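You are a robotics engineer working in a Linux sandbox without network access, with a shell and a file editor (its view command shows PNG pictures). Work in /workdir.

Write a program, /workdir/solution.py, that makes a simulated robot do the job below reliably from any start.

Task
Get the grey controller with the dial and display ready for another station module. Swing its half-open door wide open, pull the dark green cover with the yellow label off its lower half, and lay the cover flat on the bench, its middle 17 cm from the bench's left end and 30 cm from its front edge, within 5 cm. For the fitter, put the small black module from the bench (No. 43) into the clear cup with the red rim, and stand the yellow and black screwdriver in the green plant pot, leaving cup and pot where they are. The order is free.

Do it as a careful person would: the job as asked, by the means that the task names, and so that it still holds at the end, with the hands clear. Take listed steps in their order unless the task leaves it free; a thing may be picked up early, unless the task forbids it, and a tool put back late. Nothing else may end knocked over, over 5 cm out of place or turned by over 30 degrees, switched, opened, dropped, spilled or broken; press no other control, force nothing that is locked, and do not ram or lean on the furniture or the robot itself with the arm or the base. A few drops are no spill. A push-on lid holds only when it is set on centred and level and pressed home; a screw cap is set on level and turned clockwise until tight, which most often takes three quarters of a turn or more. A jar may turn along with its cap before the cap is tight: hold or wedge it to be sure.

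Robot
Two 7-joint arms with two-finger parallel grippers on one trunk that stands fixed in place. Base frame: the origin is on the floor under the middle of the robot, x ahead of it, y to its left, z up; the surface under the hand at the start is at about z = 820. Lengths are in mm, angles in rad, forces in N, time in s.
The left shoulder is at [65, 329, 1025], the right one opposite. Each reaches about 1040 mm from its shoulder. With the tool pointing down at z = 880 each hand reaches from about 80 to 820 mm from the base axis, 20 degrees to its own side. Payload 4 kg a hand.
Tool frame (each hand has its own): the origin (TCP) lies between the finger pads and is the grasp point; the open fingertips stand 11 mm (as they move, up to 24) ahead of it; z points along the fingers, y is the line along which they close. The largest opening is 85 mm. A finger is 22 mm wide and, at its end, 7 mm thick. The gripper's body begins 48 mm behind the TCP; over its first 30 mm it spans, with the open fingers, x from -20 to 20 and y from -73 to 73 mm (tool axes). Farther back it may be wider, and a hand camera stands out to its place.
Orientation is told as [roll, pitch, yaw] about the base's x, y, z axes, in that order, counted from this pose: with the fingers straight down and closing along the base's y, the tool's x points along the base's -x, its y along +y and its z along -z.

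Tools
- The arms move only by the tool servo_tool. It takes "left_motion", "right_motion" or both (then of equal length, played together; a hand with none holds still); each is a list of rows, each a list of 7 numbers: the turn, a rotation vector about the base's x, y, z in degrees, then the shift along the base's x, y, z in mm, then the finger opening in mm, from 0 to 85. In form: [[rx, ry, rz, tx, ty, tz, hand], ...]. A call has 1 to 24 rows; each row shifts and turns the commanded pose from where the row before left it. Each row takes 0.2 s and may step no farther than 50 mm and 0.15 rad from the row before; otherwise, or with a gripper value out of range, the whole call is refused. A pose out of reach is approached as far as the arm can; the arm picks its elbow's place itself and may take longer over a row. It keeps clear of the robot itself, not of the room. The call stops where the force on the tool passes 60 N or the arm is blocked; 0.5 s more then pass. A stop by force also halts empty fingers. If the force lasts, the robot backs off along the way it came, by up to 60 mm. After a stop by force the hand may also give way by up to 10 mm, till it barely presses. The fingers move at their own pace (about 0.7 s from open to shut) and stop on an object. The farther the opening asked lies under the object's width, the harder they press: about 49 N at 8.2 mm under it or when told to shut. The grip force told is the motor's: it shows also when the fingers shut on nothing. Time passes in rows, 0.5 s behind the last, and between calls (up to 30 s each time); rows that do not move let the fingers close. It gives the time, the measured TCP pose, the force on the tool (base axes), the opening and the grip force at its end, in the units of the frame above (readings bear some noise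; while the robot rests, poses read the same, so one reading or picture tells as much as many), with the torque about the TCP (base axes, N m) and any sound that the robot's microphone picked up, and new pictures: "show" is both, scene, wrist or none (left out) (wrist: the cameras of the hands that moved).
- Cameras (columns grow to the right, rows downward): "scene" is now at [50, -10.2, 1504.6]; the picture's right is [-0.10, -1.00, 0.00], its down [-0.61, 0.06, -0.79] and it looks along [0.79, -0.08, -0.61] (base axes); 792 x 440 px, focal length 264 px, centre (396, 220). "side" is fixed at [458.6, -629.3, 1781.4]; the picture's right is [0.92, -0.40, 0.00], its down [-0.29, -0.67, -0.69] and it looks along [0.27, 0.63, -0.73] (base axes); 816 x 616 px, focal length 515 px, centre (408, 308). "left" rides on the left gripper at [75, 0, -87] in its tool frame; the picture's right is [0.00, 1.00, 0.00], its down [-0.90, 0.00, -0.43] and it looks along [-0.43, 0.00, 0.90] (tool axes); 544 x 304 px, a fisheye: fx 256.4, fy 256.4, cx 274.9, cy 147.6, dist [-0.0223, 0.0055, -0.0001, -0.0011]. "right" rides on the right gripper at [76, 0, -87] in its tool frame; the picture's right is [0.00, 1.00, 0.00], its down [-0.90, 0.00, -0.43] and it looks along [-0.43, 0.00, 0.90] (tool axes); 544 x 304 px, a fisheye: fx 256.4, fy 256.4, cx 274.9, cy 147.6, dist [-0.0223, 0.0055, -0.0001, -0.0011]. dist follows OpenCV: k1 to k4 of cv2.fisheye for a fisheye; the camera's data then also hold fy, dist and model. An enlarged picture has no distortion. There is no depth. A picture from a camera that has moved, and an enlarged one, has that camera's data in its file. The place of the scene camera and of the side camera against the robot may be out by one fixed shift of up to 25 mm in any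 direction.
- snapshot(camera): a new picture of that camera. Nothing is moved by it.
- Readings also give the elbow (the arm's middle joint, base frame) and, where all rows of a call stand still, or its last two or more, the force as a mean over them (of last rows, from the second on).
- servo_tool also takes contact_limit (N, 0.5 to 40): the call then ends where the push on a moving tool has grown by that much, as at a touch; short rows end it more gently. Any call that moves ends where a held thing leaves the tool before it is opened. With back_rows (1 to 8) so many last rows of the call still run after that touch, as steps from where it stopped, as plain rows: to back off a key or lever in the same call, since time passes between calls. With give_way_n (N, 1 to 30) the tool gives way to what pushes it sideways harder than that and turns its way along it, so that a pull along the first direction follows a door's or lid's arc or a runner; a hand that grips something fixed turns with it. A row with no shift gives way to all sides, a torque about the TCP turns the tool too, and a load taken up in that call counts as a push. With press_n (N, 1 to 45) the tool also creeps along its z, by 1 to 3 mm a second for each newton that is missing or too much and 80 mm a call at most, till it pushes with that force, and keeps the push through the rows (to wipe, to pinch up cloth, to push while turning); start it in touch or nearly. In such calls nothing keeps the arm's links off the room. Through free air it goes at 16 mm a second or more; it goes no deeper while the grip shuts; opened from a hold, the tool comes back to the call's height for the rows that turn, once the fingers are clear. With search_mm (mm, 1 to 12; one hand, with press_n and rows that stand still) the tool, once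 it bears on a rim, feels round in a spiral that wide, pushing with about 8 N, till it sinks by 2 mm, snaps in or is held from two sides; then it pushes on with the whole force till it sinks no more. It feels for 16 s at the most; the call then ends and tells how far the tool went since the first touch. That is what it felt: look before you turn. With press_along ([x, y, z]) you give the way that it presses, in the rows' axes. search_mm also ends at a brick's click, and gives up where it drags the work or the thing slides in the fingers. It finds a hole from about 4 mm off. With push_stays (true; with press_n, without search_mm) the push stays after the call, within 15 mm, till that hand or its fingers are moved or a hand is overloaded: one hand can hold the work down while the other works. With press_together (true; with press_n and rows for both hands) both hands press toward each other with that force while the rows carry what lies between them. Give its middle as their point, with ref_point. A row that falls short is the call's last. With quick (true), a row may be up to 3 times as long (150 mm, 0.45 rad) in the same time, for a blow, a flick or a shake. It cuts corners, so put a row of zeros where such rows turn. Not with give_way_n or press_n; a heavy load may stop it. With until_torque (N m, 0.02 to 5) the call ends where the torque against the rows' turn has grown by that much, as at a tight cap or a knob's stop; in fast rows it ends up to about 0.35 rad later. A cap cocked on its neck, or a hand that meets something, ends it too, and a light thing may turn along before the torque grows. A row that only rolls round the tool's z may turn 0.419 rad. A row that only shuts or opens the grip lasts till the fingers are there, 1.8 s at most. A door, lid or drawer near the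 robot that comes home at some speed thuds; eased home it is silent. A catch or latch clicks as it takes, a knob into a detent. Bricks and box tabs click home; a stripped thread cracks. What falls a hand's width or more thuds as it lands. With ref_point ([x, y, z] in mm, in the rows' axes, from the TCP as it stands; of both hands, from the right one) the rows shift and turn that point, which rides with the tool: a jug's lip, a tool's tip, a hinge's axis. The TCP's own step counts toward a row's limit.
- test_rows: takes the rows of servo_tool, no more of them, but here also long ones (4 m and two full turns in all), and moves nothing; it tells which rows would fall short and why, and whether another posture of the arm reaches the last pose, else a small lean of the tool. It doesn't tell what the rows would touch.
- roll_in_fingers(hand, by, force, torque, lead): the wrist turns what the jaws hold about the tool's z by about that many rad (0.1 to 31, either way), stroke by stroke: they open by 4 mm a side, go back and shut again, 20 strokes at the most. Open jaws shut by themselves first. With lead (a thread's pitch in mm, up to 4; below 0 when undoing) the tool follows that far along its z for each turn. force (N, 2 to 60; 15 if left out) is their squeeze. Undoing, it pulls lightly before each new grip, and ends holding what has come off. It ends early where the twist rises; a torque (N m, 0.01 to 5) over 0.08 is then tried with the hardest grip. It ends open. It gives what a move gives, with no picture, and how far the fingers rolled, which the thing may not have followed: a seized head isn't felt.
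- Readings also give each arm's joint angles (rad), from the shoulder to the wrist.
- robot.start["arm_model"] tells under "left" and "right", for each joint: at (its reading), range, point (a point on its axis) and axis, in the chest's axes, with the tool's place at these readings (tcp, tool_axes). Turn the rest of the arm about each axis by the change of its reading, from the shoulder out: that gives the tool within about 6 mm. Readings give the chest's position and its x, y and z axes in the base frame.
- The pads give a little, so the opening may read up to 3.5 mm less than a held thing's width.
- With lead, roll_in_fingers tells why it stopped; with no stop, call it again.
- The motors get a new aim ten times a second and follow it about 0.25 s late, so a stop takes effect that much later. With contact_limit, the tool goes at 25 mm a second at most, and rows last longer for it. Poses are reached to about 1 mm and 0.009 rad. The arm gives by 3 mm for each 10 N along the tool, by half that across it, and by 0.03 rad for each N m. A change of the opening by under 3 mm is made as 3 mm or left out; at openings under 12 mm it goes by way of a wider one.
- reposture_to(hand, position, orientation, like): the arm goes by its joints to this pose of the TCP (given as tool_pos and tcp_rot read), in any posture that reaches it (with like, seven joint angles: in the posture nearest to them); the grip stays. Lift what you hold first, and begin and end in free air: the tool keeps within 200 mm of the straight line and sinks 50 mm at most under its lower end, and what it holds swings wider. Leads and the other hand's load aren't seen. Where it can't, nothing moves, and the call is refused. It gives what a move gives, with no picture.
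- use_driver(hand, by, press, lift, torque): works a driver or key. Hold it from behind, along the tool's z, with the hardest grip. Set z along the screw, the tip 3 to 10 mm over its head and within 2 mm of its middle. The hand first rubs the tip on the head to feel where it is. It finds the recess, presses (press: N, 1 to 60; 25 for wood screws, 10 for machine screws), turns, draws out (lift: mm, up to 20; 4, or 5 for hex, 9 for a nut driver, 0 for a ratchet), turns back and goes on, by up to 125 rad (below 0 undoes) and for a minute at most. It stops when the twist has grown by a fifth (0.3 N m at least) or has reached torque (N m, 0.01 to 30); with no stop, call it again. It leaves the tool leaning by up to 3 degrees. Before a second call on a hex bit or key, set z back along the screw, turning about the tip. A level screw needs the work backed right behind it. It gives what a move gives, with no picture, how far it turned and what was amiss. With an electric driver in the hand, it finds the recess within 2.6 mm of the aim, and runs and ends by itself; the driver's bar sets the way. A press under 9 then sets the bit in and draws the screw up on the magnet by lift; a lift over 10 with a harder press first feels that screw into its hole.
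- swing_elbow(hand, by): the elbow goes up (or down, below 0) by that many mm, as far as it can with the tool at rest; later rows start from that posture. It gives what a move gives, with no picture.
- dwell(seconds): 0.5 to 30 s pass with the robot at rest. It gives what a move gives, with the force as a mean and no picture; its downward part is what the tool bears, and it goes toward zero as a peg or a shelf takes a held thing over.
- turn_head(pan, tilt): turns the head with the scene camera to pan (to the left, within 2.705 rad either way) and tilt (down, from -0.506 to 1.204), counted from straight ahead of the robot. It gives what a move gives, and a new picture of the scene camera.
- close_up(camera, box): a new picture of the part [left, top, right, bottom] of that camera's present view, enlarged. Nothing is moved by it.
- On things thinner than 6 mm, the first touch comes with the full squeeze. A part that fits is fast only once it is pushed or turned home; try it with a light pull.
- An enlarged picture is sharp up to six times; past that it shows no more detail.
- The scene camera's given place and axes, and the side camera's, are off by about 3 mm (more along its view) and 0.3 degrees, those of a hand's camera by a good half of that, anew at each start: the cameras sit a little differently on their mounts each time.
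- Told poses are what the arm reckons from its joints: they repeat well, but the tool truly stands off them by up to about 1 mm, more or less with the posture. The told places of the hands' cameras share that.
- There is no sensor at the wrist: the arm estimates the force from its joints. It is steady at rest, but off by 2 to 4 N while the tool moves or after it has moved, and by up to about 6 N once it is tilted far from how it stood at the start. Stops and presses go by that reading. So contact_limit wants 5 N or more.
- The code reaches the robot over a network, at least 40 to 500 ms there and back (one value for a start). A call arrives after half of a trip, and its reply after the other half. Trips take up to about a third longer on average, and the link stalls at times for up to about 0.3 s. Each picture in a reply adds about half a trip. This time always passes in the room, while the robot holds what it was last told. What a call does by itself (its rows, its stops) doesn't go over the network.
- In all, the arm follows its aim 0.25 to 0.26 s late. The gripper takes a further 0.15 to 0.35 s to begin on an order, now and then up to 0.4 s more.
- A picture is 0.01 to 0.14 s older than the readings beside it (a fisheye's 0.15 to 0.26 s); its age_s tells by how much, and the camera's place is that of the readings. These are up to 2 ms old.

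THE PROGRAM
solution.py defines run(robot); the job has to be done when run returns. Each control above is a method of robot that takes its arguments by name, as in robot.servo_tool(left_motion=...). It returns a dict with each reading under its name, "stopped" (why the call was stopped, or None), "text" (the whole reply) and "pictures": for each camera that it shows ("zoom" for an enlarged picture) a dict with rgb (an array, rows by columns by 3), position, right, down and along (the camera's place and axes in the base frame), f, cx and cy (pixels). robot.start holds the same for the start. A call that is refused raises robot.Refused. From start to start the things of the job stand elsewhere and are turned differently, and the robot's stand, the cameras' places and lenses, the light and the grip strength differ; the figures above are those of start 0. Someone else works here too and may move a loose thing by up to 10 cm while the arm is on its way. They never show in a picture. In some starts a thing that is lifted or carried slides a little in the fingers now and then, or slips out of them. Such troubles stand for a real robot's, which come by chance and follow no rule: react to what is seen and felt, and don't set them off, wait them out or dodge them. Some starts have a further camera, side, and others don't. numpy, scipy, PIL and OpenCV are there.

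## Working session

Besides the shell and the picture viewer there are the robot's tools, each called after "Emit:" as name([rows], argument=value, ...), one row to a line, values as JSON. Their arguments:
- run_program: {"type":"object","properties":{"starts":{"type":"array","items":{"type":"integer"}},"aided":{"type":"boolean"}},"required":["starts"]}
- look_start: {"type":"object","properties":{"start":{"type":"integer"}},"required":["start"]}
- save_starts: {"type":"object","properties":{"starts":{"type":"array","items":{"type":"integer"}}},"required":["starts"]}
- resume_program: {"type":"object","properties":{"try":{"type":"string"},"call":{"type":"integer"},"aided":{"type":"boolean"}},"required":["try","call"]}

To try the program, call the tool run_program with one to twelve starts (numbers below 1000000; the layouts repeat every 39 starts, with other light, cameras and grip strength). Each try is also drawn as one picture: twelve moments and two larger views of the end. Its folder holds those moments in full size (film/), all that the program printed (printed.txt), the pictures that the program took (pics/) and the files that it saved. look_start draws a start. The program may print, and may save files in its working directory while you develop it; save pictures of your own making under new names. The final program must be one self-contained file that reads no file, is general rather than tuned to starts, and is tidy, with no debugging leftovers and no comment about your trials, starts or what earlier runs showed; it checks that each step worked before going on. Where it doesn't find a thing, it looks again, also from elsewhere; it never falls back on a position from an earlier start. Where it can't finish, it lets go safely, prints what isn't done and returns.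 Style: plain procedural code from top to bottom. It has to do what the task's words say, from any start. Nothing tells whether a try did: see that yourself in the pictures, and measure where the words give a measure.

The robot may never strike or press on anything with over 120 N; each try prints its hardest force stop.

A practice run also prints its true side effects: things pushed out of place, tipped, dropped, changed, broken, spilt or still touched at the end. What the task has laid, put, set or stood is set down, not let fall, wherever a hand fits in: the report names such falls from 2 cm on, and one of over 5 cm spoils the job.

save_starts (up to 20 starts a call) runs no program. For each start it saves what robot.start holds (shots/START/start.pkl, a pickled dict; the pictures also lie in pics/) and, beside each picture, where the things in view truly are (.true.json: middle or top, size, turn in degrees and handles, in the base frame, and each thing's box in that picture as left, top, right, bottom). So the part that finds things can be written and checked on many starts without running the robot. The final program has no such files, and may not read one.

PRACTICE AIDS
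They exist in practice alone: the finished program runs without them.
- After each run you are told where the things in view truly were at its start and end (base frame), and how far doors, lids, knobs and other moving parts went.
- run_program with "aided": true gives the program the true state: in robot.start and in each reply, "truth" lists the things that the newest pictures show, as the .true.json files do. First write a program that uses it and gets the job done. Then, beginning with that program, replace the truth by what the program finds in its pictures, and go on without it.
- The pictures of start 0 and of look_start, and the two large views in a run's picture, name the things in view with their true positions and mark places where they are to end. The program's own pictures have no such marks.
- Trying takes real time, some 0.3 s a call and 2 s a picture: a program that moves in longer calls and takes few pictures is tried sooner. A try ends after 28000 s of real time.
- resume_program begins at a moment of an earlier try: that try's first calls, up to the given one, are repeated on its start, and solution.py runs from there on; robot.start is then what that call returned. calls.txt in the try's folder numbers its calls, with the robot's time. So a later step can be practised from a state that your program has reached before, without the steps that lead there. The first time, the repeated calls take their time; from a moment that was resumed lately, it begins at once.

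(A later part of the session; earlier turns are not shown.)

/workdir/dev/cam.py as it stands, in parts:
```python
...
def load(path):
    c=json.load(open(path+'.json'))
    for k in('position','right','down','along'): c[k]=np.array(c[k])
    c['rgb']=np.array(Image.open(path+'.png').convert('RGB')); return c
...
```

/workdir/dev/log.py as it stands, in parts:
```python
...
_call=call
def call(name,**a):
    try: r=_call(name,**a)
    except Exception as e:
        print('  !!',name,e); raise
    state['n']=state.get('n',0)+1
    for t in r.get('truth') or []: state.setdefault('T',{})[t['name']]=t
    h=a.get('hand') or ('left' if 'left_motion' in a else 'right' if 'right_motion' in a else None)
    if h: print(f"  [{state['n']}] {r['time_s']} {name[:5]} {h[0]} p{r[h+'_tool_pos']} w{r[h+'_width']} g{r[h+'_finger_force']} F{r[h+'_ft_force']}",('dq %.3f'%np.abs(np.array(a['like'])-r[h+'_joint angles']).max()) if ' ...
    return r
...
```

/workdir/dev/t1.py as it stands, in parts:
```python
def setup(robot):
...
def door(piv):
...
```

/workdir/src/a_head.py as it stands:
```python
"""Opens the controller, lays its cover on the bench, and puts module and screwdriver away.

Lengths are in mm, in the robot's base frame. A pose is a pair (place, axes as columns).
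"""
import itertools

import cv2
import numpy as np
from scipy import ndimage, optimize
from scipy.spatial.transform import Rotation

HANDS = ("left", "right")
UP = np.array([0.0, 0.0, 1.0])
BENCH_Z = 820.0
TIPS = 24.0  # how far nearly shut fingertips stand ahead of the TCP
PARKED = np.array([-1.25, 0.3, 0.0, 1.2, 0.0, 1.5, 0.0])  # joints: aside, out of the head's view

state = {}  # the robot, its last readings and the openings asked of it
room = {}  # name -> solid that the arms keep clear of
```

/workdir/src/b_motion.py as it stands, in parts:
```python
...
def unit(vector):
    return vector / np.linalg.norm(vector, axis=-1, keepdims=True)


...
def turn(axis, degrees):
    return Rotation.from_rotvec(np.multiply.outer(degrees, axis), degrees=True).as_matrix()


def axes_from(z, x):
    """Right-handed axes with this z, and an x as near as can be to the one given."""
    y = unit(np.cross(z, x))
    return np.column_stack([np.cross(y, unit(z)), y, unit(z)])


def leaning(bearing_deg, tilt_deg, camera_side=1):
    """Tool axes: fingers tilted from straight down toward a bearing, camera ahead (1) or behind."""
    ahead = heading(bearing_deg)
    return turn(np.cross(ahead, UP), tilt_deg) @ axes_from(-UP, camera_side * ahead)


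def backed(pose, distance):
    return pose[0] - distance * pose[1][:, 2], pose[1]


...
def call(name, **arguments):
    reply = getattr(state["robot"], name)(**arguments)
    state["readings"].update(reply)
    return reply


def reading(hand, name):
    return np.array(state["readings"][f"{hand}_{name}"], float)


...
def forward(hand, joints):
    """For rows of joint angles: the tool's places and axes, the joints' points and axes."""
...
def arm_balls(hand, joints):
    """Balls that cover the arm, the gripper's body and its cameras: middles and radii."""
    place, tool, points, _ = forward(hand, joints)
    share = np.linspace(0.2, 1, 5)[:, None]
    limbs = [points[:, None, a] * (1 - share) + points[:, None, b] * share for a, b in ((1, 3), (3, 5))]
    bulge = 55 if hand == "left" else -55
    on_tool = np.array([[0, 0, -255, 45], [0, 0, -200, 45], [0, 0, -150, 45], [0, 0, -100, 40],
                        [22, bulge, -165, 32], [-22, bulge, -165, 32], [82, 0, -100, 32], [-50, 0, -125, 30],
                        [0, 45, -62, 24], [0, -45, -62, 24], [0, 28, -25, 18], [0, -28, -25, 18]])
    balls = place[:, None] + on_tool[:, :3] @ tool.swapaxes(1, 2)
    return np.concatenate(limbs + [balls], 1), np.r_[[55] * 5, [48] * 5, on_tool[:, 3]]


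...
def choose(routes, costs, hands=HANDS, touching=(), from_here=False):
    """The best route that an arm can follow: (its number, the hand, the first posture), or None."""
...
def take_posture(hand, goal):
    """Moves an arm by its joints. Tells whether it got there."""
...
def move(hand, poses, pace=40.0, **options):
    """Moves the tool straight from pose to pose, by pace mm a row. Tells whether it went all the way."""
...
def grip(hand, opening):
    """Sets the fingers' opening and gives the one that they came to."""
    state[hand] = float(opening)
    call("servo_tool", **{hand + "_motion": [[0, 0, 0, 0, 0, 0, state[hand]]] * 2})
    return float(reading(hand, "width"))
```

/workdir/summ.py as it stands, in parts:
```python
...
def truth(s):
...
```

View /workdir/pics/m1.png

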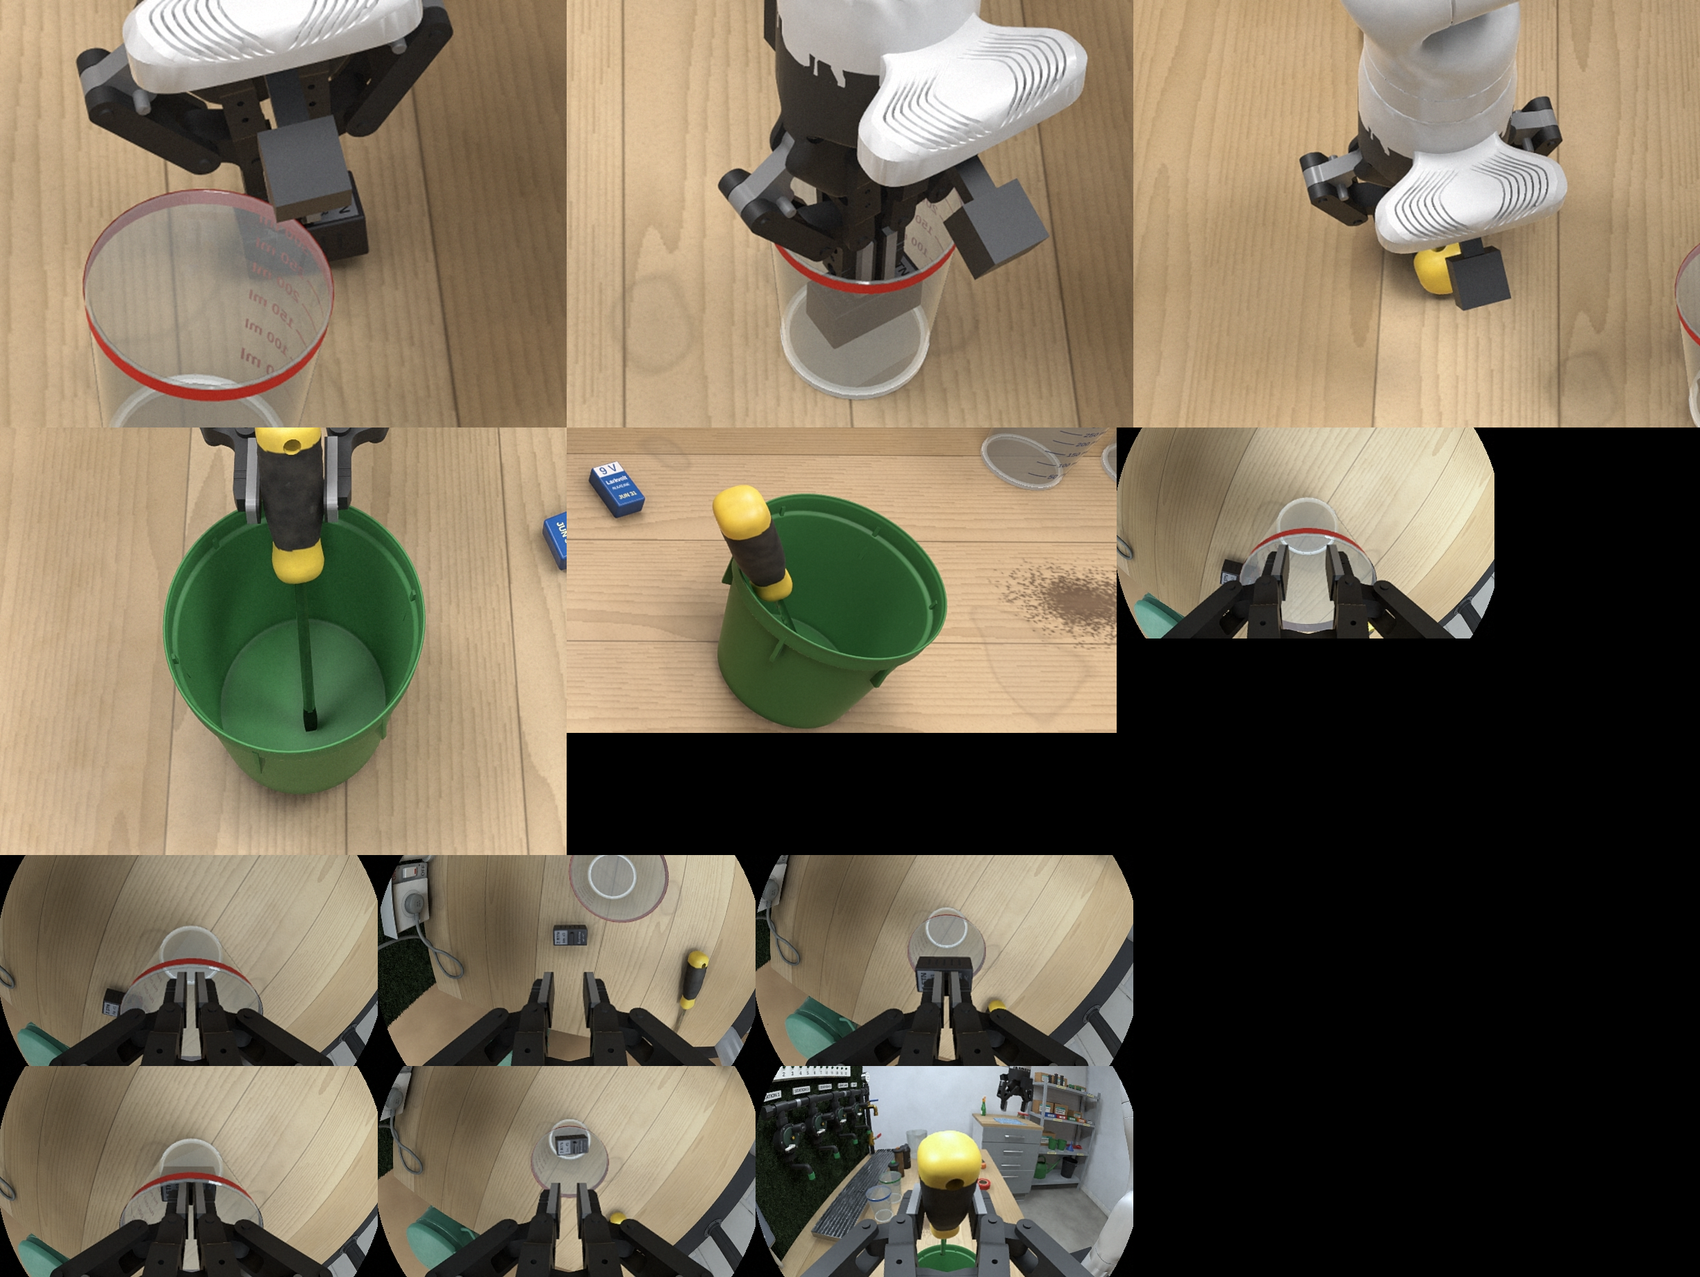

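```bash
cd /workdir
python3 - <<'E'
s=open('src/b_motion.py').read()
s=s.replace('''    bulge = 55 if hand == "left" else -55\n''','')
s=s.replace("[22, bulge, -165, 32], [-22, bulge, -165, 32], [82, 0, -100, 32], [-50, 0, -125, 30],","[55, 25, -160, 30], [55, -25, -160, 30], [82, 0, -100, 28],")
open('src/b_motion.py','w').write(s)
E
cat > src/c_camera.py <<'E'


# ---------------------------------------------------------------- cameras

def project(picture, points):
    """The columns and rows at which a picture shows points."""
    offsets = points - picture["position"]
    across = np.stack([offsets @ picture["right"], offsets @ picture["down"]], -1)
    depth = (offsets @ picture["along"])[..., None]
    if picture.get("model") == "fisheye":
        radius = np.linalg.norm(across, axis=-1, keepdims=True) + 1e-9
        angle = np.arctan2(radius, depth)
        scale = angle * np.polyval([*picture["dist"][::-1], 1], angle ** 2) / radius
    else:
        scale = 1 / np.maximum(depth, 1)
    return [picture["cx"] - 0.5, picture["cy"] - 0.5] + picture["f"] * scale * across


def sight_line(picture, pixel):
    """The direction in which a picture without distortion looks at a pixel."""
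    return unit(picture["f"] * picture["along"] + (pixel[0] + 0.5 - picture["cx"]) * picture["right"]
                + (pixel[1] + 0.5 - picture["cy"]) * picture["down"])


def look(camera):
    return call("snapshot", camera=camera)["pictures"][camera]


def face(point):
    """Turns the head to a point and gives its picture."""
    way = point - state["robot"].start["pictures"]["scene"]["position"] * UP
    tilt = min(np.arctan2(-way[2], np.hypot(*way[:2])), 1.2)
    picture = call("turn_head", pan=float(np.arctan2(way[1], way[0])), tilt=float(tilt))["pictures"]["scene"]
    return dict(picture, position=picture["position"] + state["head shift"])


def enlarge(camera, picture, middle, radius):
    """A close-up of a ball round a point, given the camera's present picture."""
    size = np.array(picture["rgb"].shape[1::-1])
    pixels = project(picture, middle + radius * np.array([-1, 1])[:, None, None] * [picture["right"], picture["down"]])
    low = np.clip(pixels.min((0, 1)), 0, size - 30)
    high = np.clip(pixels.max((0, 1)), low + 30, size)
    zoom = call("close_up", camera=camera, box=[*map(int, low), *map(int, high)])["pictures"]["zoom"]
    return dict(zoom, position=picture["position"]) if camera == "scene" else zoom
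E
cat > dev/r3.py <<'E'
import pickle
def run(robot):
    T,piv,G=setup(robot); state['head shift']=np.zeros(3); D={'T':dict(T),'G':G}
    for h in HANDS: take_posture(h,PARKED)
    cov=G+[390,-150,1223.5-820]
    D['wall']=p=face(np.array([900,0,1200.])); D['wallz']=enlarge('scene',p,cov,75)
    D['bench']=p=face(np.array([480,-50,820.]))
    D['benchL']=enlarge('scene',p,G+[0,-100,0],300); D['benchR']=enlarge('scene',p,G+[0,-450,0],300)
    for n,r in(('station module',60),('catch cup',80)): D['z '+n]=enlarge('scene',p,np.array(T[n]['centre']),r)
    routes=[[(cov+[-220,-40,0],leaning(b,t))] for b in (15,25) for t in (100,)]
    c=choose(routes,[0,0]); h=c[1]; take_posture(h,c[2]); D['look']=p=look(h); D['lookz']=enlarge(h,p,cov,110); take_posture(h,PARKED)
    door(piv)
    D['wall2']=p=face(piv); D['wall2z']=enlarge('scene',p,piv+[0,80,0],200)
    m=T['station module']; M=leaning(m['yaw']+90,10); top=np.array(m['centre'])-9.5*M[:,2]
    routes=[[backed((top,turn(M[:,0],t)@axes_from(M[:,2],s*M[:,1])),90)] for s in(1,-1) for t in(0,15,-15)]
    c=choose(routes,[0,9,9]*2); h=c[1]; take_posture(h,c[2]); D['mod']=p=look(h); D['modz']=enlarge(h,p,top,45)
    C=np.array(T['catch cup']['centre'])
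    c=choose([[backed((C,leaning(a,t)),125)] for a in(-30,30) for t in(0,20)],[0,1,0,1])
    if c[1]!=h: take_posture(h,PARKED)
    h=c[1]; take_posture(h,c[2]); grip(h,5); D['cup']=p=look(h); D['cupz']=enlarge(h,p,C+45*UP,65); grip(h,60)
    sd=T['flat screwdriver']; g=np.array(sd['handles'][0])
    c=choose([[backed((g,leaning(sd['yaw'],20,s)),140)] for s in(1,-1)],[0,0])
    if c[1]!=h: take_posture(h,PARKED)
    h=c[1]; take_posture(h,c[2]); D['sd']=p=look(h); D['sdz']=enlarge(h,p,g,150)
    pickle.dump(D,open('data.pkl','wb'))
E
cat src/a_head.py src/b_motion.py src/c_camera.py dev/log.py dev/t1.py dev/r3.py > solution.py; sed -i 's/^    if h: print/    if h and (r["stopped"] or ("like" in a and np.abs(np.array(a["like"])-r[h+"_joint angles"]).max()>.2)): print/' solution.py
```

```text
(no output)
```

Emit:
run_program(starts=[1,6,9,18,25,31], aided=true)

```text
start 1: the program crashed; ended at 27 s after 13 calls; force stops 0; side effects: none; picture: runs/006_start1/film.png
truly, at the start (base frame, mm): controller door middle [725.0, 99.0, 1277.0], turned to 80.0 degrees (shut 0.0, open 165.0); terminal cover middle [874.0, -80.0, 1224.0], turned -90.0 degrees; bench top top [565.0, -530.0, 820.0], turned -90.0 degrees; station module middle [613.0, 25.0, 837.0], turned -82.0 degrees; catch cup middle [596.0, 135.0, 868.0], turned 45.0 degrees; flat screwdriver middle [306.0, -97.0, 835.0], turned 21.0 degrees; plastic plant pot middle [430.0, -283.0, 880.0], turned 85.0 degrees; door latch middle [603.0, 84.0, 1258.0], turned to 0.0 degrees (shut 90.0, open 0.0); block battery middle [616.0, -299.0, 828.0], turned -70.0 degrees; sponge middle [330.0, -650.0, 836.0]
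truly, at the end (base frame, mm): controller door middle [725.0, 99.0, 1277.0], turned to 80.0 degrees (shut 0.0, open 165.0); terminal cover middle [874.0, -80.0, 1224.0], turned -90.0 degrees; bench top top [565.0, -530.0, 820.0], turned -90.0 degrees; station module middle [613.0, 25.0, 837.0], turned -82.0 degrees; catch cup middle [596.0, 135.0, 868.0], turned 45.0 degrees; flat screwdriver middle [306.0, -97.0, 835.0], turned 21.0 degrees; plastic plant pot middle [430.0, -283.0, 880.0], turned 85.0 degrees; station three bleed lever middle [856.0, -708.0, 1106.0], turned to 0.0 degrees (shut 0.0, open 90.0); station one bleed lever middle [856.0, -558.0, 1106.0], turned to 0.0 degrees (shut 0.0, open 90.0); station three diaphragm stem middle [864.0, -730.0, 1125.0], slid to -0.0 (shut 0.0, open 6.0); catch cup middle [655.0, -660.0, 868.0], turned -90.0 degrees; catch cup middle [645.0, -760.0, 868.0], turned -90.0 degrees; station five bleed lever middle [856.0, -858.0, 1106.0], turned to 0.0 degrees (shut 0.0, open 90.0); sprinkler cap with the green nozzle middle [660.0, -865.0, 911.0], turned -90.0 degrees; sprinkler riser with the green nozzle middle [660.0, -865.0, 882.0], slid to -0.0 (shut 0.0, open 45.0); station five diaphragm stem middle [864.0, -880.0, 1125.0], slid to -0.0 (shut 0.0, open 6.0)
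truly, parts that move: controller door turns from 0 (shut) to 165 (open) degrees: 80 at the start, 80 to 80 on the way, 80 at the end; door latch turns from 90 (shut) to 0 (open) degrees: 0 at the start, 0 to 0 on the way, 0 at the end; station three bleed lever turns from 0 (shut) to 90 (open) degrees: 0 at the start, 0 to 0 on the way, 0 at the end; station one bleed lever turns from 0 (shut) to 90 (open) degrees: 0 at the start, 0 to 0 on the way, 0 at the end; station five bleed lever turns from 0 (shut) to 90 (open) degrees: 0 at the start, 0 to 0 on the way, 0 at the end; sprinkler riser with the green nozzle slides from 0 (shut) to 45 (open) mm: -0 at the start, -0 to -0 on the way, -0 at the end; station three diaphragm stem slides from 0 (shut) to 6 (open) mm: -0 at the start, -0 to -0 on the way, -0 at the end; station five diaphragm stem slides from 0 (shut) to 6 (open) mm: -0 at the start, -0 to -0 on the way, -0 at the end
  !! reposture_to it found no way there; nothing moved
Traceback (most recent call last):
  File "solution.py", line 352, in run
    c=choose(routes,[0,0]); h=c[1]; take_posture(h,c[2]); D['look']=p=look(h); D['lookz']=enlarge(h,p,cov,110); take_posture(h,PARKED)
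                                    ~~~~~~~~~~~~^^^^^^^^
  File "solution.py", line 225, in take_posture
    if call("reposture_to", hand=hand, position=place[0].tolist(), orientation=angles.tolist(),
       ~~~~^^^^^^^^^^^^^^^^^^^^^^^^^^^^^^^^^^^^^^^^^^^^^^^^^^^^^^^^^^^^^^^^^^^^^^^^^^^^^^^^^^^^
  File "solution.py", line 303, in call
    try: r=_call(name,**a)
           ~~~~~^^^^^^^^^^
  File "solution.py", line 76, in call
    reply = getattr(state["robot"], name)(**arguments)
Refused: it found no way there; nothing moved

start 6: the program crashed; ended at 33 s after 13 calls; force stops 0; side effects: none; picture: runs/006_start6/film.png
truly, at the start (base frame, mm): controller door middle [725.0, 199.0, 1277.0], turned to 80.0 degrees (shut 0.0, open 165.0); terminal cover middle [874.0, 20.0, 1224.0], turned -90.0 degrees; bench top top [565.0, -430.0, 820.0], turned -90.0 degrees; station module middle [613.0, 125.0, 837.0], turned -82.0 degrees; catch cup middle [628.0, -92.0, 868.0], turned -144.0 degrees; flat screwdriver middle [295.0, 174.0, 835.0], turned 37.0 degrees; plastic plant pot middle [463.0, -142.0, 880.0], turned -113.0 degrees; door latch middle [603.0, 184.0, 1258.0], turned to 0.0 degrees (shut 90.0, open 0.0); sponge middle [330.0, -550.0, 836.0]; block battery middle [616.0, -199.0, 828.0], turned -70.0 degrees; catch cup middle [655.0, -560.0, 868.0], turned -90.0 degrees
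truly, at the end (base frame, mm): controller door middle [725.0, 199.0, 1277.0], turned to 80.0 degrees (shut 0.0, open 165.0); terminal cover middle [874.0, 20.0, 1224.0], turned -90.0 degrees; bench top top [565.0, -430.0, 820.0], turned -90.0 degrees; station module middle [613.0, 125.0, 837.0], turned -82.0 degrees; catch cup middle [628.0, -92.0, 868.0], turned -144.0 degrees; flat screwdriver middle [295.0, 174.0, 835.0], turned 37.0 degrees; plastic plant pot middle [463.0, -142.0, 880.0], turned -113.0 degrees; station three bleed lever middle [856.0, -608.0, 1106.0], turned to 0.0 degrees (shut 0.0, open 90.0); station three diaphragm stem middle [864.0, -630.0, 1125.0], slid to -0.0 (shut 0.0, open 6.0); station one bleed lever middle [856.0, -458.0, 1106.0], turned to 0.0 degrees (shut 0.0, open 90.0); station five bleed lever middle [856.0, -758.0, 1106.0], turned to 0.0 degrees (shut 0.0, open 90.0); catch cup middle [655.0, -560.0, 868.0], turned -90.0 degrees; station five diaphragm stem middle [864.0, -780.0, 1125.0], slid to -0.0 (shut 0.0, open 6.0); catch cup middle [645.0, -660.0, 868.0], turned -90.0 degrees; sprinkler cap with the green nozzle middle [660.0, -765.0, 911.0], turned -90.0 degrees; sprinkler riser with the green nozzle middle [660.0, -765.0, 882.0], slid to -0.0 (shut 0.0, open 45.0)
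truly, parts that move: controller door turns from 0 (shut) to 165 (open) degrees: 80 at the start, 80 to 80 on the way, 80 at the end; door latch turns from 90 (shut) to 0 (open) degrees: 0 at the start, 0 to 0 on the way, 0 at the end; station three bleed lever turns from 0 (shut) to 90 (open) degrees: 0 at the start, 0 to 0 on the way, 0 at the end; station one bleed lever turns from 0 (shut) to 90 (open) degrees: 0 at the start, 0 to 0 on the way, 0 at the end; station five bleed lever turns from 0 (shut) to 90 (open) degrees: 0 at the start, 0 to 0 on the way, 0 at the end; sprinkler riser with the green nozzle slides from 0 (shut) to 45 (open) mm: -0 at the start, -0 to -0 on the way, -0 at the end; station three diaphragm stem slides from 0 (shut) to 6 (open) mm: -0 at the start, -0 to -0 on the way, -0 at the end; station five diaphragm stem slides from 0 (shut) to 6 (open) mm: -0 at the start, -0 to -0 on the way, -0 at the end
  !! reposture_to it found no way there; nothing moved
Traceback (most recent call last):
  File "solution.py", line 352, in run
    c=choose(routes,[0,0]); h=c[1]; take_posture(h,c[2]); D['look']=p=look(h); D['lookz']=enlarge(h,p,cov,110); take_posture(h,PARKED)
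                                    ~~~~~~~~~~~~^^^^^^^^
  File "solution.py", line 225, in take_posture
    if call("reposture_to", hand=hand, position=place[0].tolist(), orientation=angles.tolist(),
       ~~~~^^^^^^^^^^^^^^^^^^^^^^^^^^^^^^^^^^^^^^^^^^^^^^^^^^^^^^^^^^^^^^^^^^^^^^^^^^^^^^^^^^^^
  File "solution.py", line 303, in call
    try: r=_call(name,**a)
           ~~~~~^^^^^^^^^^
  File "solution.py", line 76, in call
    reply = getattr(state["robot"], name)(**arguments)
Refused: it found no way there; nothing moved

start 9: the program crashed; ended at 32 s after 12 calls; force stops 0; side effects: none; picture: runs/006_start9/film.png
truly, at the start (base frame, mm): controller door middle [775.0, 199.0, 1277.0], turned to 80.0 degrees (shut 0.0, open 165.0); terminal cover middle [924.0, 20.0, 1224.0], turned -90.0 degrees; bench top top [615.0, -430.0, 820.0], turned -90.0 degrees; station module middle [663.0, 125.0, 837.0], turned -82.0 degrees; catch cup middle [632.0, -105.0, 868.0], turned 173.0 degrees; flat screwdriver middle [402.0, 225.0, 835.0], turned 46.0 degrees; plastic plant pot middle [499.0, -373.0, 880.0], turned 167.0 degrees; door latch middle [653.0, 184.0, 1258.0], turned to 0.0 degrees (shut 90.0, open 0.0); sponge middle [380.0, -550.0, 836.0]; block battery middle [666.0, -199.0, 828.0], turned -70.0 degrees
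truly, at the end (base frame, mm): controller door middle [775.0, 199.0, 1277.0], turned to 80.0 degrees (shut 0.0, open 165.0); terminal cover middle [924.0, 20.0, 1224.0], turned -90.0 degrees; bench top top [615.0, -430.0, 820.0], turned -90.0 degrees; station module middle [663.0, 125.0, 837.0], turned -82.0 degrees; catch cup middle [632.0, -105.0, 868.0], turned 173.0 degrees; flat screwdriver middle [402.0, 225.0, 835.0], turned 46.0 degrees; plastic plant pot middle [499.0, -373.0, 880.0], turned 167.0 degrees; station three bleed lever middle [906.0, -608.0, 1106.0], turned to 0.0 degrees (shut 0.0, open 90.0); station three diaphragm stem middle [914.0, -630.0, 1125.0], slid to -0.0 (shut 0.0, open 6.0); station one bleed lever middle [906.0, -458.0, 1106.0], turned to 0.0 degrees (shut 0.0, open 90.0); catch cup middle [705.0, -560.0, 868.0], turned -90.0 degrees; station five bleed lever middle [906.0, -758.0, 1106.0], turned to 0.0 degrees (shut 0.0, open 90.0); catch cup middle [695.0, -660.0, 868.0], turned -90.0 degrees; sprinkler cap with the green nozzle middle [710.0, -765.0, 911.0], turned -90.0 degrees; station five diaphragm stem middle [914.0, -780.0, 1125.0], slid to -0.0 (shut 0.0, open 6.0); sprinkler riser with the green nozzle middle [710.0, -765.0, 882.0], slid to -0.0 (shut 0.0, open 45.0)
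truly, parts that move: controller door turns from 0 (shut) to 165 (open) degrees: 80 at the start, 80 to 80 on the way, 80 at the end; door latch turns from 90 (shut) to 0 (open) degrees: 0 at the start, 0 to 0 on the way, 0 at the end; station three bleed lever turns from 0 (shut) to 90 (open) degrees: 0 at the start, 0 to 0 on the way, 0 at the end; station one bleed lever turns from 0 (shut) to 90 (open) degrees: 0 at the start, 0 to 0 on the way, 0 at the end; station five bleed lever turns from 0 (shut) to 90 (open) degrees: 0 at the start, 0 to 0 on the way, 0 at the end; sprinkler riser with the green nozzle slides from 0 (shut) to 45 (open) mm: -0 at the start, -0 to -0 on the way, -0 at the end; station three diaphragm stem slides from 0 (shut) to 6 (open) mm: -0 at the start, -0 to -0 on the way, -0 at the end; station five diaphragm stem slides from 0 (shut) to 6 (open) mm: -0 at the start, -0 to -0 on the way, -0 at the end
  !! reposture_to it found no way there; nothing moved
Traceback (most recent call last):
  File "solution.py", line 352, in run
    c=choose(routes,[0,0]); h=c[1]; take_posture(h,c[2]); D['look']=p=look(h); D['lookz']=enlarge(h,p,cov,110); take_posture(h,PARKED)
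                                    ~~~~~~~~~~~~^^^^^^^^
  File "solution.py", line 225, in take_posture
    if call("reposture_to", hand=hand, position=place[0].tolist(), orientation=angles.tolist(),
       ~~~~^^^^^^^^^^^^^^^^^^^^^^^^^^^^^^^^^^^^^^^^^^^^^^^^^^^^^^^^^^^^^^^^^^^^^^^^^^^^^^^^^^^^
  File "solution.py", line 303, in call
    try: r=_call(name,**a)
           ~~~~~^^^^^^^^^^
  File "solution.py", line 76, in call
    reply = getattr(state["robot"], name)(**arguments)
Refused: it found no way there; nothing moved

start 18: the program crashed; ended at 28 s after 13 calls; force stops 0; side effects: none; picture: runs/006_start18/film.png
truly, at the start (base frame, mm): controller door middle [775.0, 299.0, 1277.0], turned to 80.0 degrees (shut 0.0, open 165.0); terminal cover middle [924.0, 120.0, 1224.0], turned -90.0 degrees; bench top top [615.0, -330.0, 820.0], turned -90.0 degrees; station module middle [663.0, 225.0, 837.0], turned -82.0 degrees; catch cup middle [687.0, 110.0, 868.0], turned 45.0 degrees; flat screwdriver middle [352.0, 323.0, 835.0], turned -142.0 degrees; plastic plant pot middle [562.0, -378.0, 880.0], turned 85.0 degrees; door latch middle [653.0, 284.0, 1258.0], turned to 0.0 degrees (shut 90.0, open 0.0); sponge middle [380.0, -450.0, 836.0]; insulating tape middle [350.0, -650.0, 829.0], turned -90.0 degrees; catch cup middle [705.0, -460.0, 868.0], turned -90.0 degrees; pipe offcut middle [550.0, -610.0, 828.0], turned -60.0 degrees
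truly, at the end (base frame, mm): controller door middle [775.0, 299.0, 1277.0], turned to 80.0 degrees (shut 0.0, open 165.0); terminal cover middle [924.0, 120.0, 1224.0], turned -90.0 degrees; bench top top [615.0, -330.0, 820.0], turned -90.0 degrees; station module middle [663.0, 225.0, 837.0], turned -82.0 degrees; catch cup middle [687.0, 110.0, 868.0], turned 45.0 degrees; flat screwdriver middle [352.0, 323.0, 835.0], turned -142.0 degrees; plastic plant pot middle [562.0, -378.0, 880.0], turned 85.0 degrees; station three bleed lever middle [906.0, -508.0, 1106.0], turned to 0.0 degrees (shut 0.0, open 90.0); station three diaphragm stem middle [914.0, -530.0, 1125.0], slid to -0.0 (shut 0.0, open 6.0); station five bleed lever middle [906.0, -658.0, 1106.0], turned to 0.0 degrees (shut 0.0, open 90.0); station one diaphragm stem middle [914.0, -380.0, 1125.0], slid to -0.0 (shut 0.0, open 6.0); station one bleed lever middle [906.0, -358.0, 1106.0], turned to 0.0 degrees (shut 0.0, open 90.0); station five diaphragm stem middle [914.0, -680.0, 1125.0], slid to -0.0 (shut 0.0, open 6.0); sprinkler cap with the green nozzle middle [710.0, -665.0, 911.0], turned -90.0 degrees; catch cup middle [695.0, -560.0, 868.0], turned -90.0 degrees; catch cup middle [705.0, -460.0, 868.0], turned -90.0 degrees
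truly, parts that move: controller door turns from 0 (shut) to 165 (open) degrees: 80 at the start, 80 to 80 on the way, 80 at the end; door latch turns from 90 (shut) to 0 (open) degrees: 0 at the start, 0 to 0 on the way, 0 at the end; station three bleed lever turns from 0 (shut) to 90 (open) degrees: 0 at the start, 0 to 0 on the way, 0 at the end; station five bleed lever turns from 0 (shut) to 90 (open) degrees: 0 at the start, 0 to 0 on the way, 0 at the end; station one diaphragm stem slides from 0 (shut) to 6 (open) mm: -0 at the start, -0 to -0 on the way, -0 at the end; station one bleed lever turns from 0 (shut) to 90 (open) degrees: 0 at the start, 0 to 0 on the way, 0 at the end; sprinkler riser with the green nozzle slides from 0 (shut) to 45 (open) mm: -0 at the start, -0 to -0 on the way, -0 at the end; station three diaphragm stem slides from 0 (shut) to 6 (open) mm: -0 at the start, -0 to -0 on the way, -0 at the end
  !! reposture_to it found no way there; nothing moved
Traceback (most recent call last):
  File "solution.py", line 352, in run
    c=choose(routes,[0,0]); h=c[1]; take_posture(h,c[2]); D['look']=p=look(h); D['lookz']=enlarge(h,p,cov,110); take_posture(h,PARKED)
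                                    ~~~~~~~~~~~~^^^^^^^^
  File "solution.py", line 225, in take_posture
    if call("reposture_to", hand=hand, position=place[0].tolist(), orientation=angles.tolist(),
       ~~~~^^^^^^^^^^^^^^^^^^^^^^^^^^^^^^^^^^^^^^^^^^^^^^^^^^^^^^^^^^^^^^^^^^^^^^^^^^^^^^^^^^^^
  File "solution.py", line 303, in call
    try: r=_call(name,**a)
           ~~~~~^^^^^^^^^^
  File "solution.py", line 76, in call
    reply = getattr(state["robot"], name)(**arguments)
Refused: it found no way there; nothing moved

start 25: the program crashed; ended at 32 s after 12 calls; force stops 0; side effects: none; picture: runs/006_start25/film.png
truly, at the start (base frame, mm): controller door middle [825.0, 249.0, 1277.0], turned to 80.0 degrees (shut 0.0, open 165.0); terminal cover middle [974.0, 70.0, 1224.0], turned -90.0 degrees; bench top top [665.0, -380.0, 820.0], turned -90.0 degrees; station module middle [713.0, 175.0, 837.0], turned -82.0 degrees; catch cup middle [591.0, 22.0, 868.0], turned 68.0 degrees; flat screwdriver middle [378.0, 90.0, 835.0], turned -127.0 degrees; plastic plant pot middle [579.0, -351.0, 880.0], turned -39.0 degrees; sponge middle [430.0, -500.0, 836.0]; door latch middle [703.0, 234.0, 1258.0], turned to 0.0 degrees (shut 90.0, open 0.0)
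truly, at the end (base frame, mm): controller door middle [825.0, 249.0, 1277.0], turned to 80.0 degrees (shut 0.0, open 165.0); terminal cover middle [974.0, 70.0, 1224.0], turned -90.0 degrees; bench top top [665.0, -380.0, 820.0], turned -90.0 degrees; station module middle [713.0, 175.0, 837.0], turned -82.0 degrees; catch cup middle [591.0, 22.0, 868.0], turned 68.0 degrees; flat screwdriver middle [378.0, 90.0, 835.0], turned -127.0 degrees; plastic plant pot middle [579.0, -351.0, 880.0], turned -39.0 degrees; station three bleed lever middle [956.0, -558.0, 1106.0], turned to 0.0 degrees (shut 0.0, open 90.0); station three diaphragm stem middle [964.0, -580.0, 1125.0], slid to -0.0 (shut 0.0, open 6.0); station one bleed lever middle [956.0, -408.0, 1106.0], turned to 0.0 degrees (shut 0.0, open 90.0); station five bleed lever middle [956.0, -708.0, 1106.0], turned to 0.0 degrees (shut 0.0, open 90.0); station five diaphragm stem middle [964.0, -730.0, 1125.0], slid to -0.0 (shut 0.0, open 6.0); catch cup middle [755.0, -510.0, 868.0], turned -90.0 degrees; catch cup middle [745.0, -610.0, 868.0], turned -90.0 degrees; sprinkler cap with the green nozzle middle [760.0, -715.0, 911.0], turned -90.0 degrees; sprinkler riser with the green nozzle middle [760.0, -715.0, 882.0], slid to -0.0 (shut 0.0, open 45.0)
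truly, parts that move: controller door turns from 0 (shut) to 165 (open) degrees: 80 at the start, 80 to 80 on the way, 80 at the end; door latch turns from 90 (shut) to 0 (open) degrees: 0 at the start, 0 to 0 on the way, 0 at the end; station three bleed lever turns from 0 (shut) to 90 (open) degrees: 0 at the start, 0 to 0 on the way, 0 at the end; station one bleed lever turns from 0 (shut) to 90 (open) degrees: 0 at the start, 0 to 0 on the way, 0 at the end; station five bleed lever turns from 0 (shut) to 90 (open) degrees: 0 at the start, 0 to 0 on the way, 0 at the end; sprinkler riser with the green nozzle slides from 0 (shut) to 45 (open) mm: -0 at the start, -0 to -0 on the way, -0 at the end; station three diaphragm stem slides from 0 (shut) to 6 (open) mm: -0 at the start, -0 to -0 on the way, -0 at the end; station five diaphragm stem slides from 0 (shut) to 6 (open) mm: -0 at the start, -0 to -0 on the way, -0 at the end
  !! reposture_to it found no way there; nothing moved
Traceback (most recent call last):
  File "solution.py", line 352, in run
    c=choose(routes,[0,0]); h=c[1]; take_posture(h,c[2]); D['look']=p=look(h); D['lookz']=enlarge(h,p,cov,110); take_posture(h,PARKED)
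                                    ~~~~~~~~~~~~^^^^^^^^
  File "solution.py", line 225, in take_posture
    if call("reposture_to", hand=hand, position=place[0].tolist(), orientation=angles.tolist(),
       ~~~~^^^^^^^^^^^^^^^^^^^^^^^^^^^^^^^^^^^^^^^^^^^^^^^^^^^^^^^^^^^^^^^^^^^^^^^^^^^^^^^^^^^^
  File "solution.py", line 303, in call
    try: r=_call(name,**a)
           ~~~~~^^^^^^^^^^
  File "solution.py", line 76, in call
    reply = getattr(state["robot"], name)(**arguments)
Refused: it found no way there; nothing moved

start 31: the program crashed; ended at 30 s after 13 calls; force stops 0; side effects: none; picture: runs/006_start31/film.png
truly, at the start (base frame, mm): controller door middle [775.0, 199.0, 1277.0], turned to 80.0 degrees (shut 0.0, open 165.0); terminal cover middle [924.0, 20.0, 1224.0], turned -90.0 degrees; bench top top [615.0, -430.0, 820.0], turned -90.0 degrees; station module middle [663.0, 125.0, 837.0], turned -82.0 degrees; catch cup middle [743.0, -11.0, 868.0], turned 77.0 degrees; flat screwdriver middle [307.0, -225.0, 835.0], turned 112.0 degrees; plastic plant pot middle [534.0, -65.0, 880.0], turned 87.0 degrees; door latch middle [653.0, 184.0, 1258.0], turned to 0.0 degrees (shut 90.0, open 0.0); sponge middle [380.0, -550.0, 836.0]; block battery middle [666.0, -199.0, 828.0], turned -70.0 degrees
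truly, at the end (base frame, mm): controller door middle [775.0, 199.0, 1277.0], turned to 80.0 degrees (shut 0.0, open 165.0); terminal cover middle [924.0, 20.0, 1224.0], turned -90.0 degrees; bench top top [615.0, -430.0, 820.0], turned -90.0 degrees; station module middle [663.0, 125.0, 837.0], turned -82.0 degrees; catch cup middle [743.0, -11.0, 868.0], turned 77.0 degrees; flat screwdriver middle [307.0, -225.0, 835.0], turned 112.0 degrees; plastic plant pot middle [534.0, -65.0, 880.0], turned 87.0 degrees; station three bleed lever middle [906.0, -608.0, 1106.0], turned to 0.0 degrees (shut 0.0, open 90.0); station three diaphragm stem middle [914.0, -630.0, 1125.0], slid to -0.0 (shut 0.0, open 6.0); station one bleed lever middle [906.0, -458.0, 1106.0], turned to 0.0 degrees (shut 0.0, open 90.0); catch cup middle [705.0, -560.0, 868.0], turned -90.0 degrees; station five bleed lever middle [906.0, -758.0, 1106.0], turned to 0.0 degrees (shut 0.0, open 90.0); catch cup middle [695.0, -660.0, 868.0], turned -90.0 degrees; sprinkler cap with the green nozzle middle [710.0, -765.0, 911.0], turned -90.0 degrees; station five diaphragm stem middle [914.0, -780.0, 1125.0], slid to -0.0 (shut 0.0, open 6.0); sprinkler riser with the green nozzle middle [710.0, -765.0, 882.0], slid to -0.0 (shut 0.0, open 45.0)
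truly, parts that move: controller door turns from 0 (shut) to 165 (open) degrees: 80 at the start, 80 to 80 on the way, 80 at the end; door latch turns from 90 (shut) to 0 (open) degrees: 0 at the start, 0 to 0 on the way, 0 at the end; station three bleed lever turns from 0 (shut) to 90 (open) degrees: 0 at the start, 0 to 0 on the way, 0 at the end; station one bleed lever turns from 0 (shut) to 90 (open) degrees: 0 at the start, 0 to 0 on the way, 0 at the end; station five bleed lever turns from 0 (shut) to 90 (open) degrees: 0 at the start, 0 to 0 on the way, 0 at the end; sprinkler riser with the green nozzle slides from 0 (shut) to 45 (open) mm: -0 at the start, -0 to -0 on the way, -0 at the end; station three diaphragm stem slides from 0 (shut) to 6 (open) mm: -0 at the start, -0 to -0 on the way, -0 at the end; station five diaphragm stem slides from 0 (shut) to 6 (open) mm: -0 at the start, -0 to -0 on the way, -0 at the end
  !! reposture_to it found no way there; nothing moved
Traceback (most recent call last):
  File "solution.py", line 352, in run
    c=choose(routes,[0,0]); h=c[1]; take_posture(h,c[2]); D['look']=p=look(h); D['lookz']=enlarge(h,p,cov,110); take_posture(h,PARKED)
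                                    ~~~~~~~~~~~~^^^^^^^^
  File "solution.py", line 225, in take_posture
    if call("reposture_to", hand=hand, position=place[0].tolist(), orientation=angles.tolist(),
       ~~~~^^^^^^^^^^^^^^^^^^^^^^^^^^^^^^^^^^^^^^^^^^^^^^^^^^^^^^^^^^^^^^^^^^^^^^^^^^^^^^^^^^^^
  File "solution.py", line 303, in call
    try: r=_call(name,**a)
           ~~~~~^^^^^^^^^^
  File "solution.py", line 76, in call
    reply = getattr(state["robot"], name)(**arguments)
Refused: it found no way there; nothing moved
```

```bash
cd /workdir; cat runs/006_start1/calls.txt | tail -5;  cat runs/006_start9/calls.txt | tail -3; cat > dev/fake.py <<'E'
import pickle,sys,numpy as np
sys.path.insert(0,'/workdir')
from summ import truth
class Fake:
    class Refused(Exception): pass
    def __init__(s,n,ns):
        s.start=pickle.load(open(f'/workdir/shots/{n}/start.pkl','rb')); T=truth(n); T.pop('goal'); s.start['truth']=list(T.values()); s.r=dict(s.start); s.ns=ns
    def reposture_to(s,hand,position,orientation,like):
        q0=np.array(s.r[hand+'_joint angles']); P=s.ns['forward'](hand,np.linspace(q0,like,20))[0]
        print(hand,np.round(like,2),np.round(position),'stray',np.linalg.norm(P-np.linspace(P[0],P[-1],20),axis=1).max().round(),'sag',(min(P[0,2],P[-1,2])-P[:,2].min()).round())
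        s.r.update({hand+'_joint angles':like,hand+'_tool_pos':position,hand+'_tcp_rot':orientation}); return s.r
E
python3 - <<'E'
import sys; sys.path.insert(0,'/workdir/dev')
from fake import *
exec(open('/workdir/solution.py').read())
for n in (1,9,18,25):
    T,piv,G=setup(Fake(n,globals()))
    for h in HANDS: take_posture(h,PARKED)
    cov=G+[390,-150,1223.5-820]
    c=choose([[(cov+[-220,-40,0],leaning(b,t))] for b in (15,25) for t in (100,)],[0,0]); print(n,c); take_posture(c[1],c[2])
E
```

```text
8 21.9 s close_up
9 21.9 s close_up
10 22.0 s close_up
11 22.1 s close_up
12 27.0 s reposture_to
9 25.7 s close_up
10 26.3 s close_up
11 31.5 s reposture_to
left [-1.73  0.66 -0.77  1.39 -0.25  1.33 -1.12] [ 358.  706. 1034.] stray 90.0 sag 0.0
left [-1.25  0.3   0.    1.2   0.    1.5   0.  ] [ 213.  787. 1143.] stray 38.0 sag 4.0
right [-1.25  0.31 -0.18  1.24  0.04  1.52  0.26] [ 264. -748. 1125.] stray 80.0 sag 28.0
right [-1.25  0.3   0.    1.2   0.    1.5   0.  ] [ 213. -787. 1143.] stray 1.0 sag 0.0
1 (np.int64(1), 'right', array([-0.01,  0.37, -0.32,  2.13,  0.19, -1.09,  0.  ]))
right [-0.63  0.34 -0.16  1.67  0.09  0.21  0.  ] [ 651. -647. 1108.] stray 79.0 sag 9.0
right [-0.01  0.37 -0.32  2.13  0.19 -1.09  0.  ] [ 660. -120. 1223.] stray 88.0 sag 0.0
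left [-1.25  0.3   0.    1.2   0.    1.5   0.  ] [ 213.  786. 1143.] stray 80.0 sag 0.0
right [-1.25  0.31 -0.18  1.24  0.04  1.52  0.26] [ 264. -748. 1125.] stray 80.0 sag 29.0
right [-1.25  0.3   0.    1.2   0.    1.5   0.  ] [ 213. -787. 1143.] stray 1.0 sag 0.0
9 (np.int64(1), 'right', array([ 0.09,  0.55, -0.51,  1.87, -0.06, -0.99,  0.31]))
right [-0.58  0.43 -0.26  1.54 -0.03  0.25  0.15] [ 724. -575. 1112.] stray 93.0 sag 10.0
right [ 0.09  0.55 -0.51  1.87 -0.06 -0.99  0.31] [ 710.  -20. 1224.] stray 88.0 sag 0.0
left [-1.51  0.21 -0.66  1.4  -0.15  1.6  -1.15] [ 327.  586. 1140.] stray 42.0 sag 0.0
left [-1.25  0.3   0.    1.2   0.    1.5   0.  ] [ 213.  787. 1143.] stray 16.0 sag 4.0
right [-1.73  0.65 -0.77  1.39 -0.25  1.33 -1.11] [ 357. -707. 1035.] stray 90.0 sag 0.0
right [-1.25  0.3   0.    1.2   0.    1.5   0.  ] [ 213. -787. 1143.] stray 38.0 sag 4.0
18 (np.int64(1), 'right', array([ 0.44,  0.61, -0.3 ,  1.7 , -0.27, -0.95,  0.38]))
right [-0.4   0.45 -0.15  1.45 -0.14  0.27  0.19] [ 770. -518. 1130.] stray 106.0 sag 16.0
right [ 0.44  0.61 -0.3   1.7  -0.27 -0.95  0.38] [ 710.   80. 1224.] stray 94.0 sag 0.0
left [-1.25  0.3   0.    1.2   0.    1.5   0.  ] [ 213.  787. 1142.] stray 81.0 sag 0.0
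right [-1.25  0.31 -0.18  1.24  0.04  1.52  0.26] [ 264. -748. 1125.] stray 80.0 sag 28.0
right [-1.25  0.3   0.    1.2   0.    1.5   0.  ] [ 213. -787. 1142.] stray 1.0 sag 0.0
25 (np.int64(1), 'right', array([ 0.31,  0.63, -0.29,  1.65, -0.1 , -0.88,  0.25]))
right [-0.42  0.48 -0.15  1.44 -0.05  0.23  0.13] [ 777. -539. 1129.] stray 110.0 sag 17.0
right [ 0.31  0.63 -0.29  1.65 -0.1  -0.88  0.25] [ 760.   30. 1223.] stray 81.0 sag 0.0
```

```bash
cd /workdir; cat > dev/r4.py <<'E'
def go(h,q,like=True):
    q=np.array(q); place,tool=forward(h,q[None])[:2]; a=Rotation.from_matrix(tool[0]*[-1,1,-1]).as_euler('xyz')
    t=_time.time()
    try:
        r=_call('reposture_to',hand=h,position=place[0].tolist(),orientation=a.tolist(),**({'like':q.tolist()} if like else {})); print('ok ',q,place[0],a,reading(h,'joint angles'),round(_time.time()-t,1)); return True
    except Exception as e: print('REF',q,place[0],a,e,round(_time.time()-t,1)); return False
def run(robot):
    state.update(robot=robot,readings=dict(robot.start),left=85.,right=85.); h='right'
    q0=reading(h,'joint angles'); print(q0); q1=np.array([-0.01,0.37,-0.32,2.13,0.19,-1.09,0])
    go(h,q1)
    for s in (0.9,0.75,0.5,0.35):
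        if go(h,q0+s*(q1-q0)): break
    go(h,q1)
    p,R=forward(h,q1[None])[:2]; move(h,[(p[0],R[0])]); print(reading(h,'joint angles'),reading(h,'tcp_rot'))
    go(h,q1+[-.1,0,0,0,0,0,0]); go(h,q0)
    go(h,PARKED)
E
cat src/a_head.py src/b_motion.py src/c_camera.py dev/log.py dev/t1.py dev/r4.py > solution.py
```

```text
(no output)
```

Emit:
resume_program(try="006_start1", call=12)

```text
start 1: the program ran to its end; ended at 43 s after 8 calls; force stops 0; side effects: none; picture: runs/007_start1/film.png
truly, at the start (base frame, mm): controller door middle [725.0, 99.0, 1277.0], turned to 80.0 degrees (shut 0.0, open 165.0); terminal cover middle [874.0, -80.0, 1224.0], turned -90.0 degrees; bench top top [565.0, -530.0, 820.0], turned -90.0 degrees; station module middle [613.0, 25.0, 837.0], turned -82.0 degrees; catch cup middle [596.0, 135.0, 868.0], turned 45.0 degrees; flat screwdriver middle [306.0, -97.0, 835.0], turned 21.0 degrees; plastic plant pot middle [430.0, -283.0, 880.0], turned 85.0 degrees; door latch middle [603.0, 84.0, 1258.0], turned to 0.0 degrees (shut 90.0, open 0.0); block battery middle [616.0, -299.0, 828.0], turned -70.0 degrees; sponge middle [330.0, -650.0, 836.0]
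truly, at the end (base frame, mm): controller door middle [725.0, 99.0, 1277.0], turned to 80.0 degrees (shut 0.0, open 165.0); terminal cover middle [874.0, -80.0, 1224.0], turned -90.0 degrees; bench top top [565.0, -530.0, 820.0], turned -90.0 degrees; station module middle [613.0, 25.0, 837.0], turned -82.0 degrees; catch cup middle [596.0, 135.0, 868.0], turned 45.0 degrees; flat screwdriver middle [306.0, -97.0, 835.0], turned 21.0 degrees; plastic plant pot middle [430.0, -283.0, 880.0], turned 85.0 degrees; insulating tape middle [300.0, -850.0, 829.0], turned -90.0 degrees; sponge middle [330.0, -650.0, 836.0]; pipe offcut middle [500.0, -810.0, 828.0], turned -60.0 degrees; cross screwdriver middle [270.0, -1100.0, 835.0], turned -90.0 degrees; barbed elbow middle [487.0, -952.0, 831.0], turned -90.0 degrees
truly, parts that move: controller door turns from 0 (shut) to 165 (open) degrees: 80 at the start, 80 to 80 on the way, 80 at the end; door latch turns from 90 (shut) to 0 (open) degrees: 0 at the start, 0 to 0 on the way, 0 at the end; station three bleed lever turns from 0 (shut) to 90 (open) degrees: 0 at the start, 0 to 0 on the way, 0 at the end; station one bleed lever turns from 0 (shut) to 90 (open) degrees: 0 at the start, 0 to 0 on the way, 0 at the end; sprinkler riser with the green nozzle slides from 0 (shut) to 45 (open) mm: -0 at the start, -0 to -0 on the way, -0 at the end; sprinkler riser with the brown nozzle slides from 0 (shut) to 80 (open) mm: -0 at the start, -0 to -0 on the way, -0 at the end; controller dial turns from 0 (shut) to 315 (open) degrees: 0 at the start, 0 to 0 on the way, 0 at the end; drip timer door turns from 0 (shut) to 115 (open) degrees: 0 at the start, 0 to 0 on the way, 0 at the end
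[-0.64  0.34 -0.18  1.67  0.11  0.21 -0.02]
REF [-0.01  0.37 -0.32  2.13  0.19 -1.09  0.  ] [ 659.61 -119.16 1229.01] [3.12 1.38 0.42] it found no way there; nothing moved 0.1
REF [-0.07  0.37 -0.31  2.08  0.18 -0.96 -0.  ] [ 689.68 -165.31 1213.21] [3.05 1.47 0.26] it found no way there; nothing moved 0.1
ok  [-0.17  0.36 -0.28  2.01  0.17 -0.76 -0.  ] [ 723.12 -242.45 1190.43] [ 0.66  1.54 -2.26] [-0.17  0.36 -0.29  2.02  0.16 -0.77  0.01] 2.2
ok  [-0.01  0.37 -0.32  2.13  0.19 -1.09  0.  ] [ 659.6  -119.22 1229.01] [3.12 1.38 0.42] [-0.03  0.37 -0.34  2.13  0.19 -1.09  0.01] 1.1
  [1] 33.3 servo r p[659.8, -119.4, 1228.3] w85.2 g0.1 F[2.0, 0.1, -2.4]   
[-0.03  0.38 -0.34  2.13  0.19 -1.1   0.01] [3.13 1.38 0.43]
ok  [-0.11  0.37 -0.32  2.13  0.19 -1.09  0.  ] [ 677.66 -180.15 1229.01] [3.12 1.38 0.32] [-0.09  0.37 -0.29  2.13  0.19 -1.1  -0.01] 0.8
ok  [-0.64  0.34 -0.18  1.67  0.11  0.21 -0.02] [ 650.89 -646.61 1109.07] [0.05 0.93 2.74] [-0.66  0.34 -0.2   1.67  0.13  0.21 -0.04] 2.9
ok  [-1.25  0.3   0.    1.2   0.    1.5   0.  ] [ 213.16 -786.69 1142.71] [-0.    0.14  1.89] [-1.23  0.3   0.03  1.2  -0.01  1.5   0.01] 2.9
```

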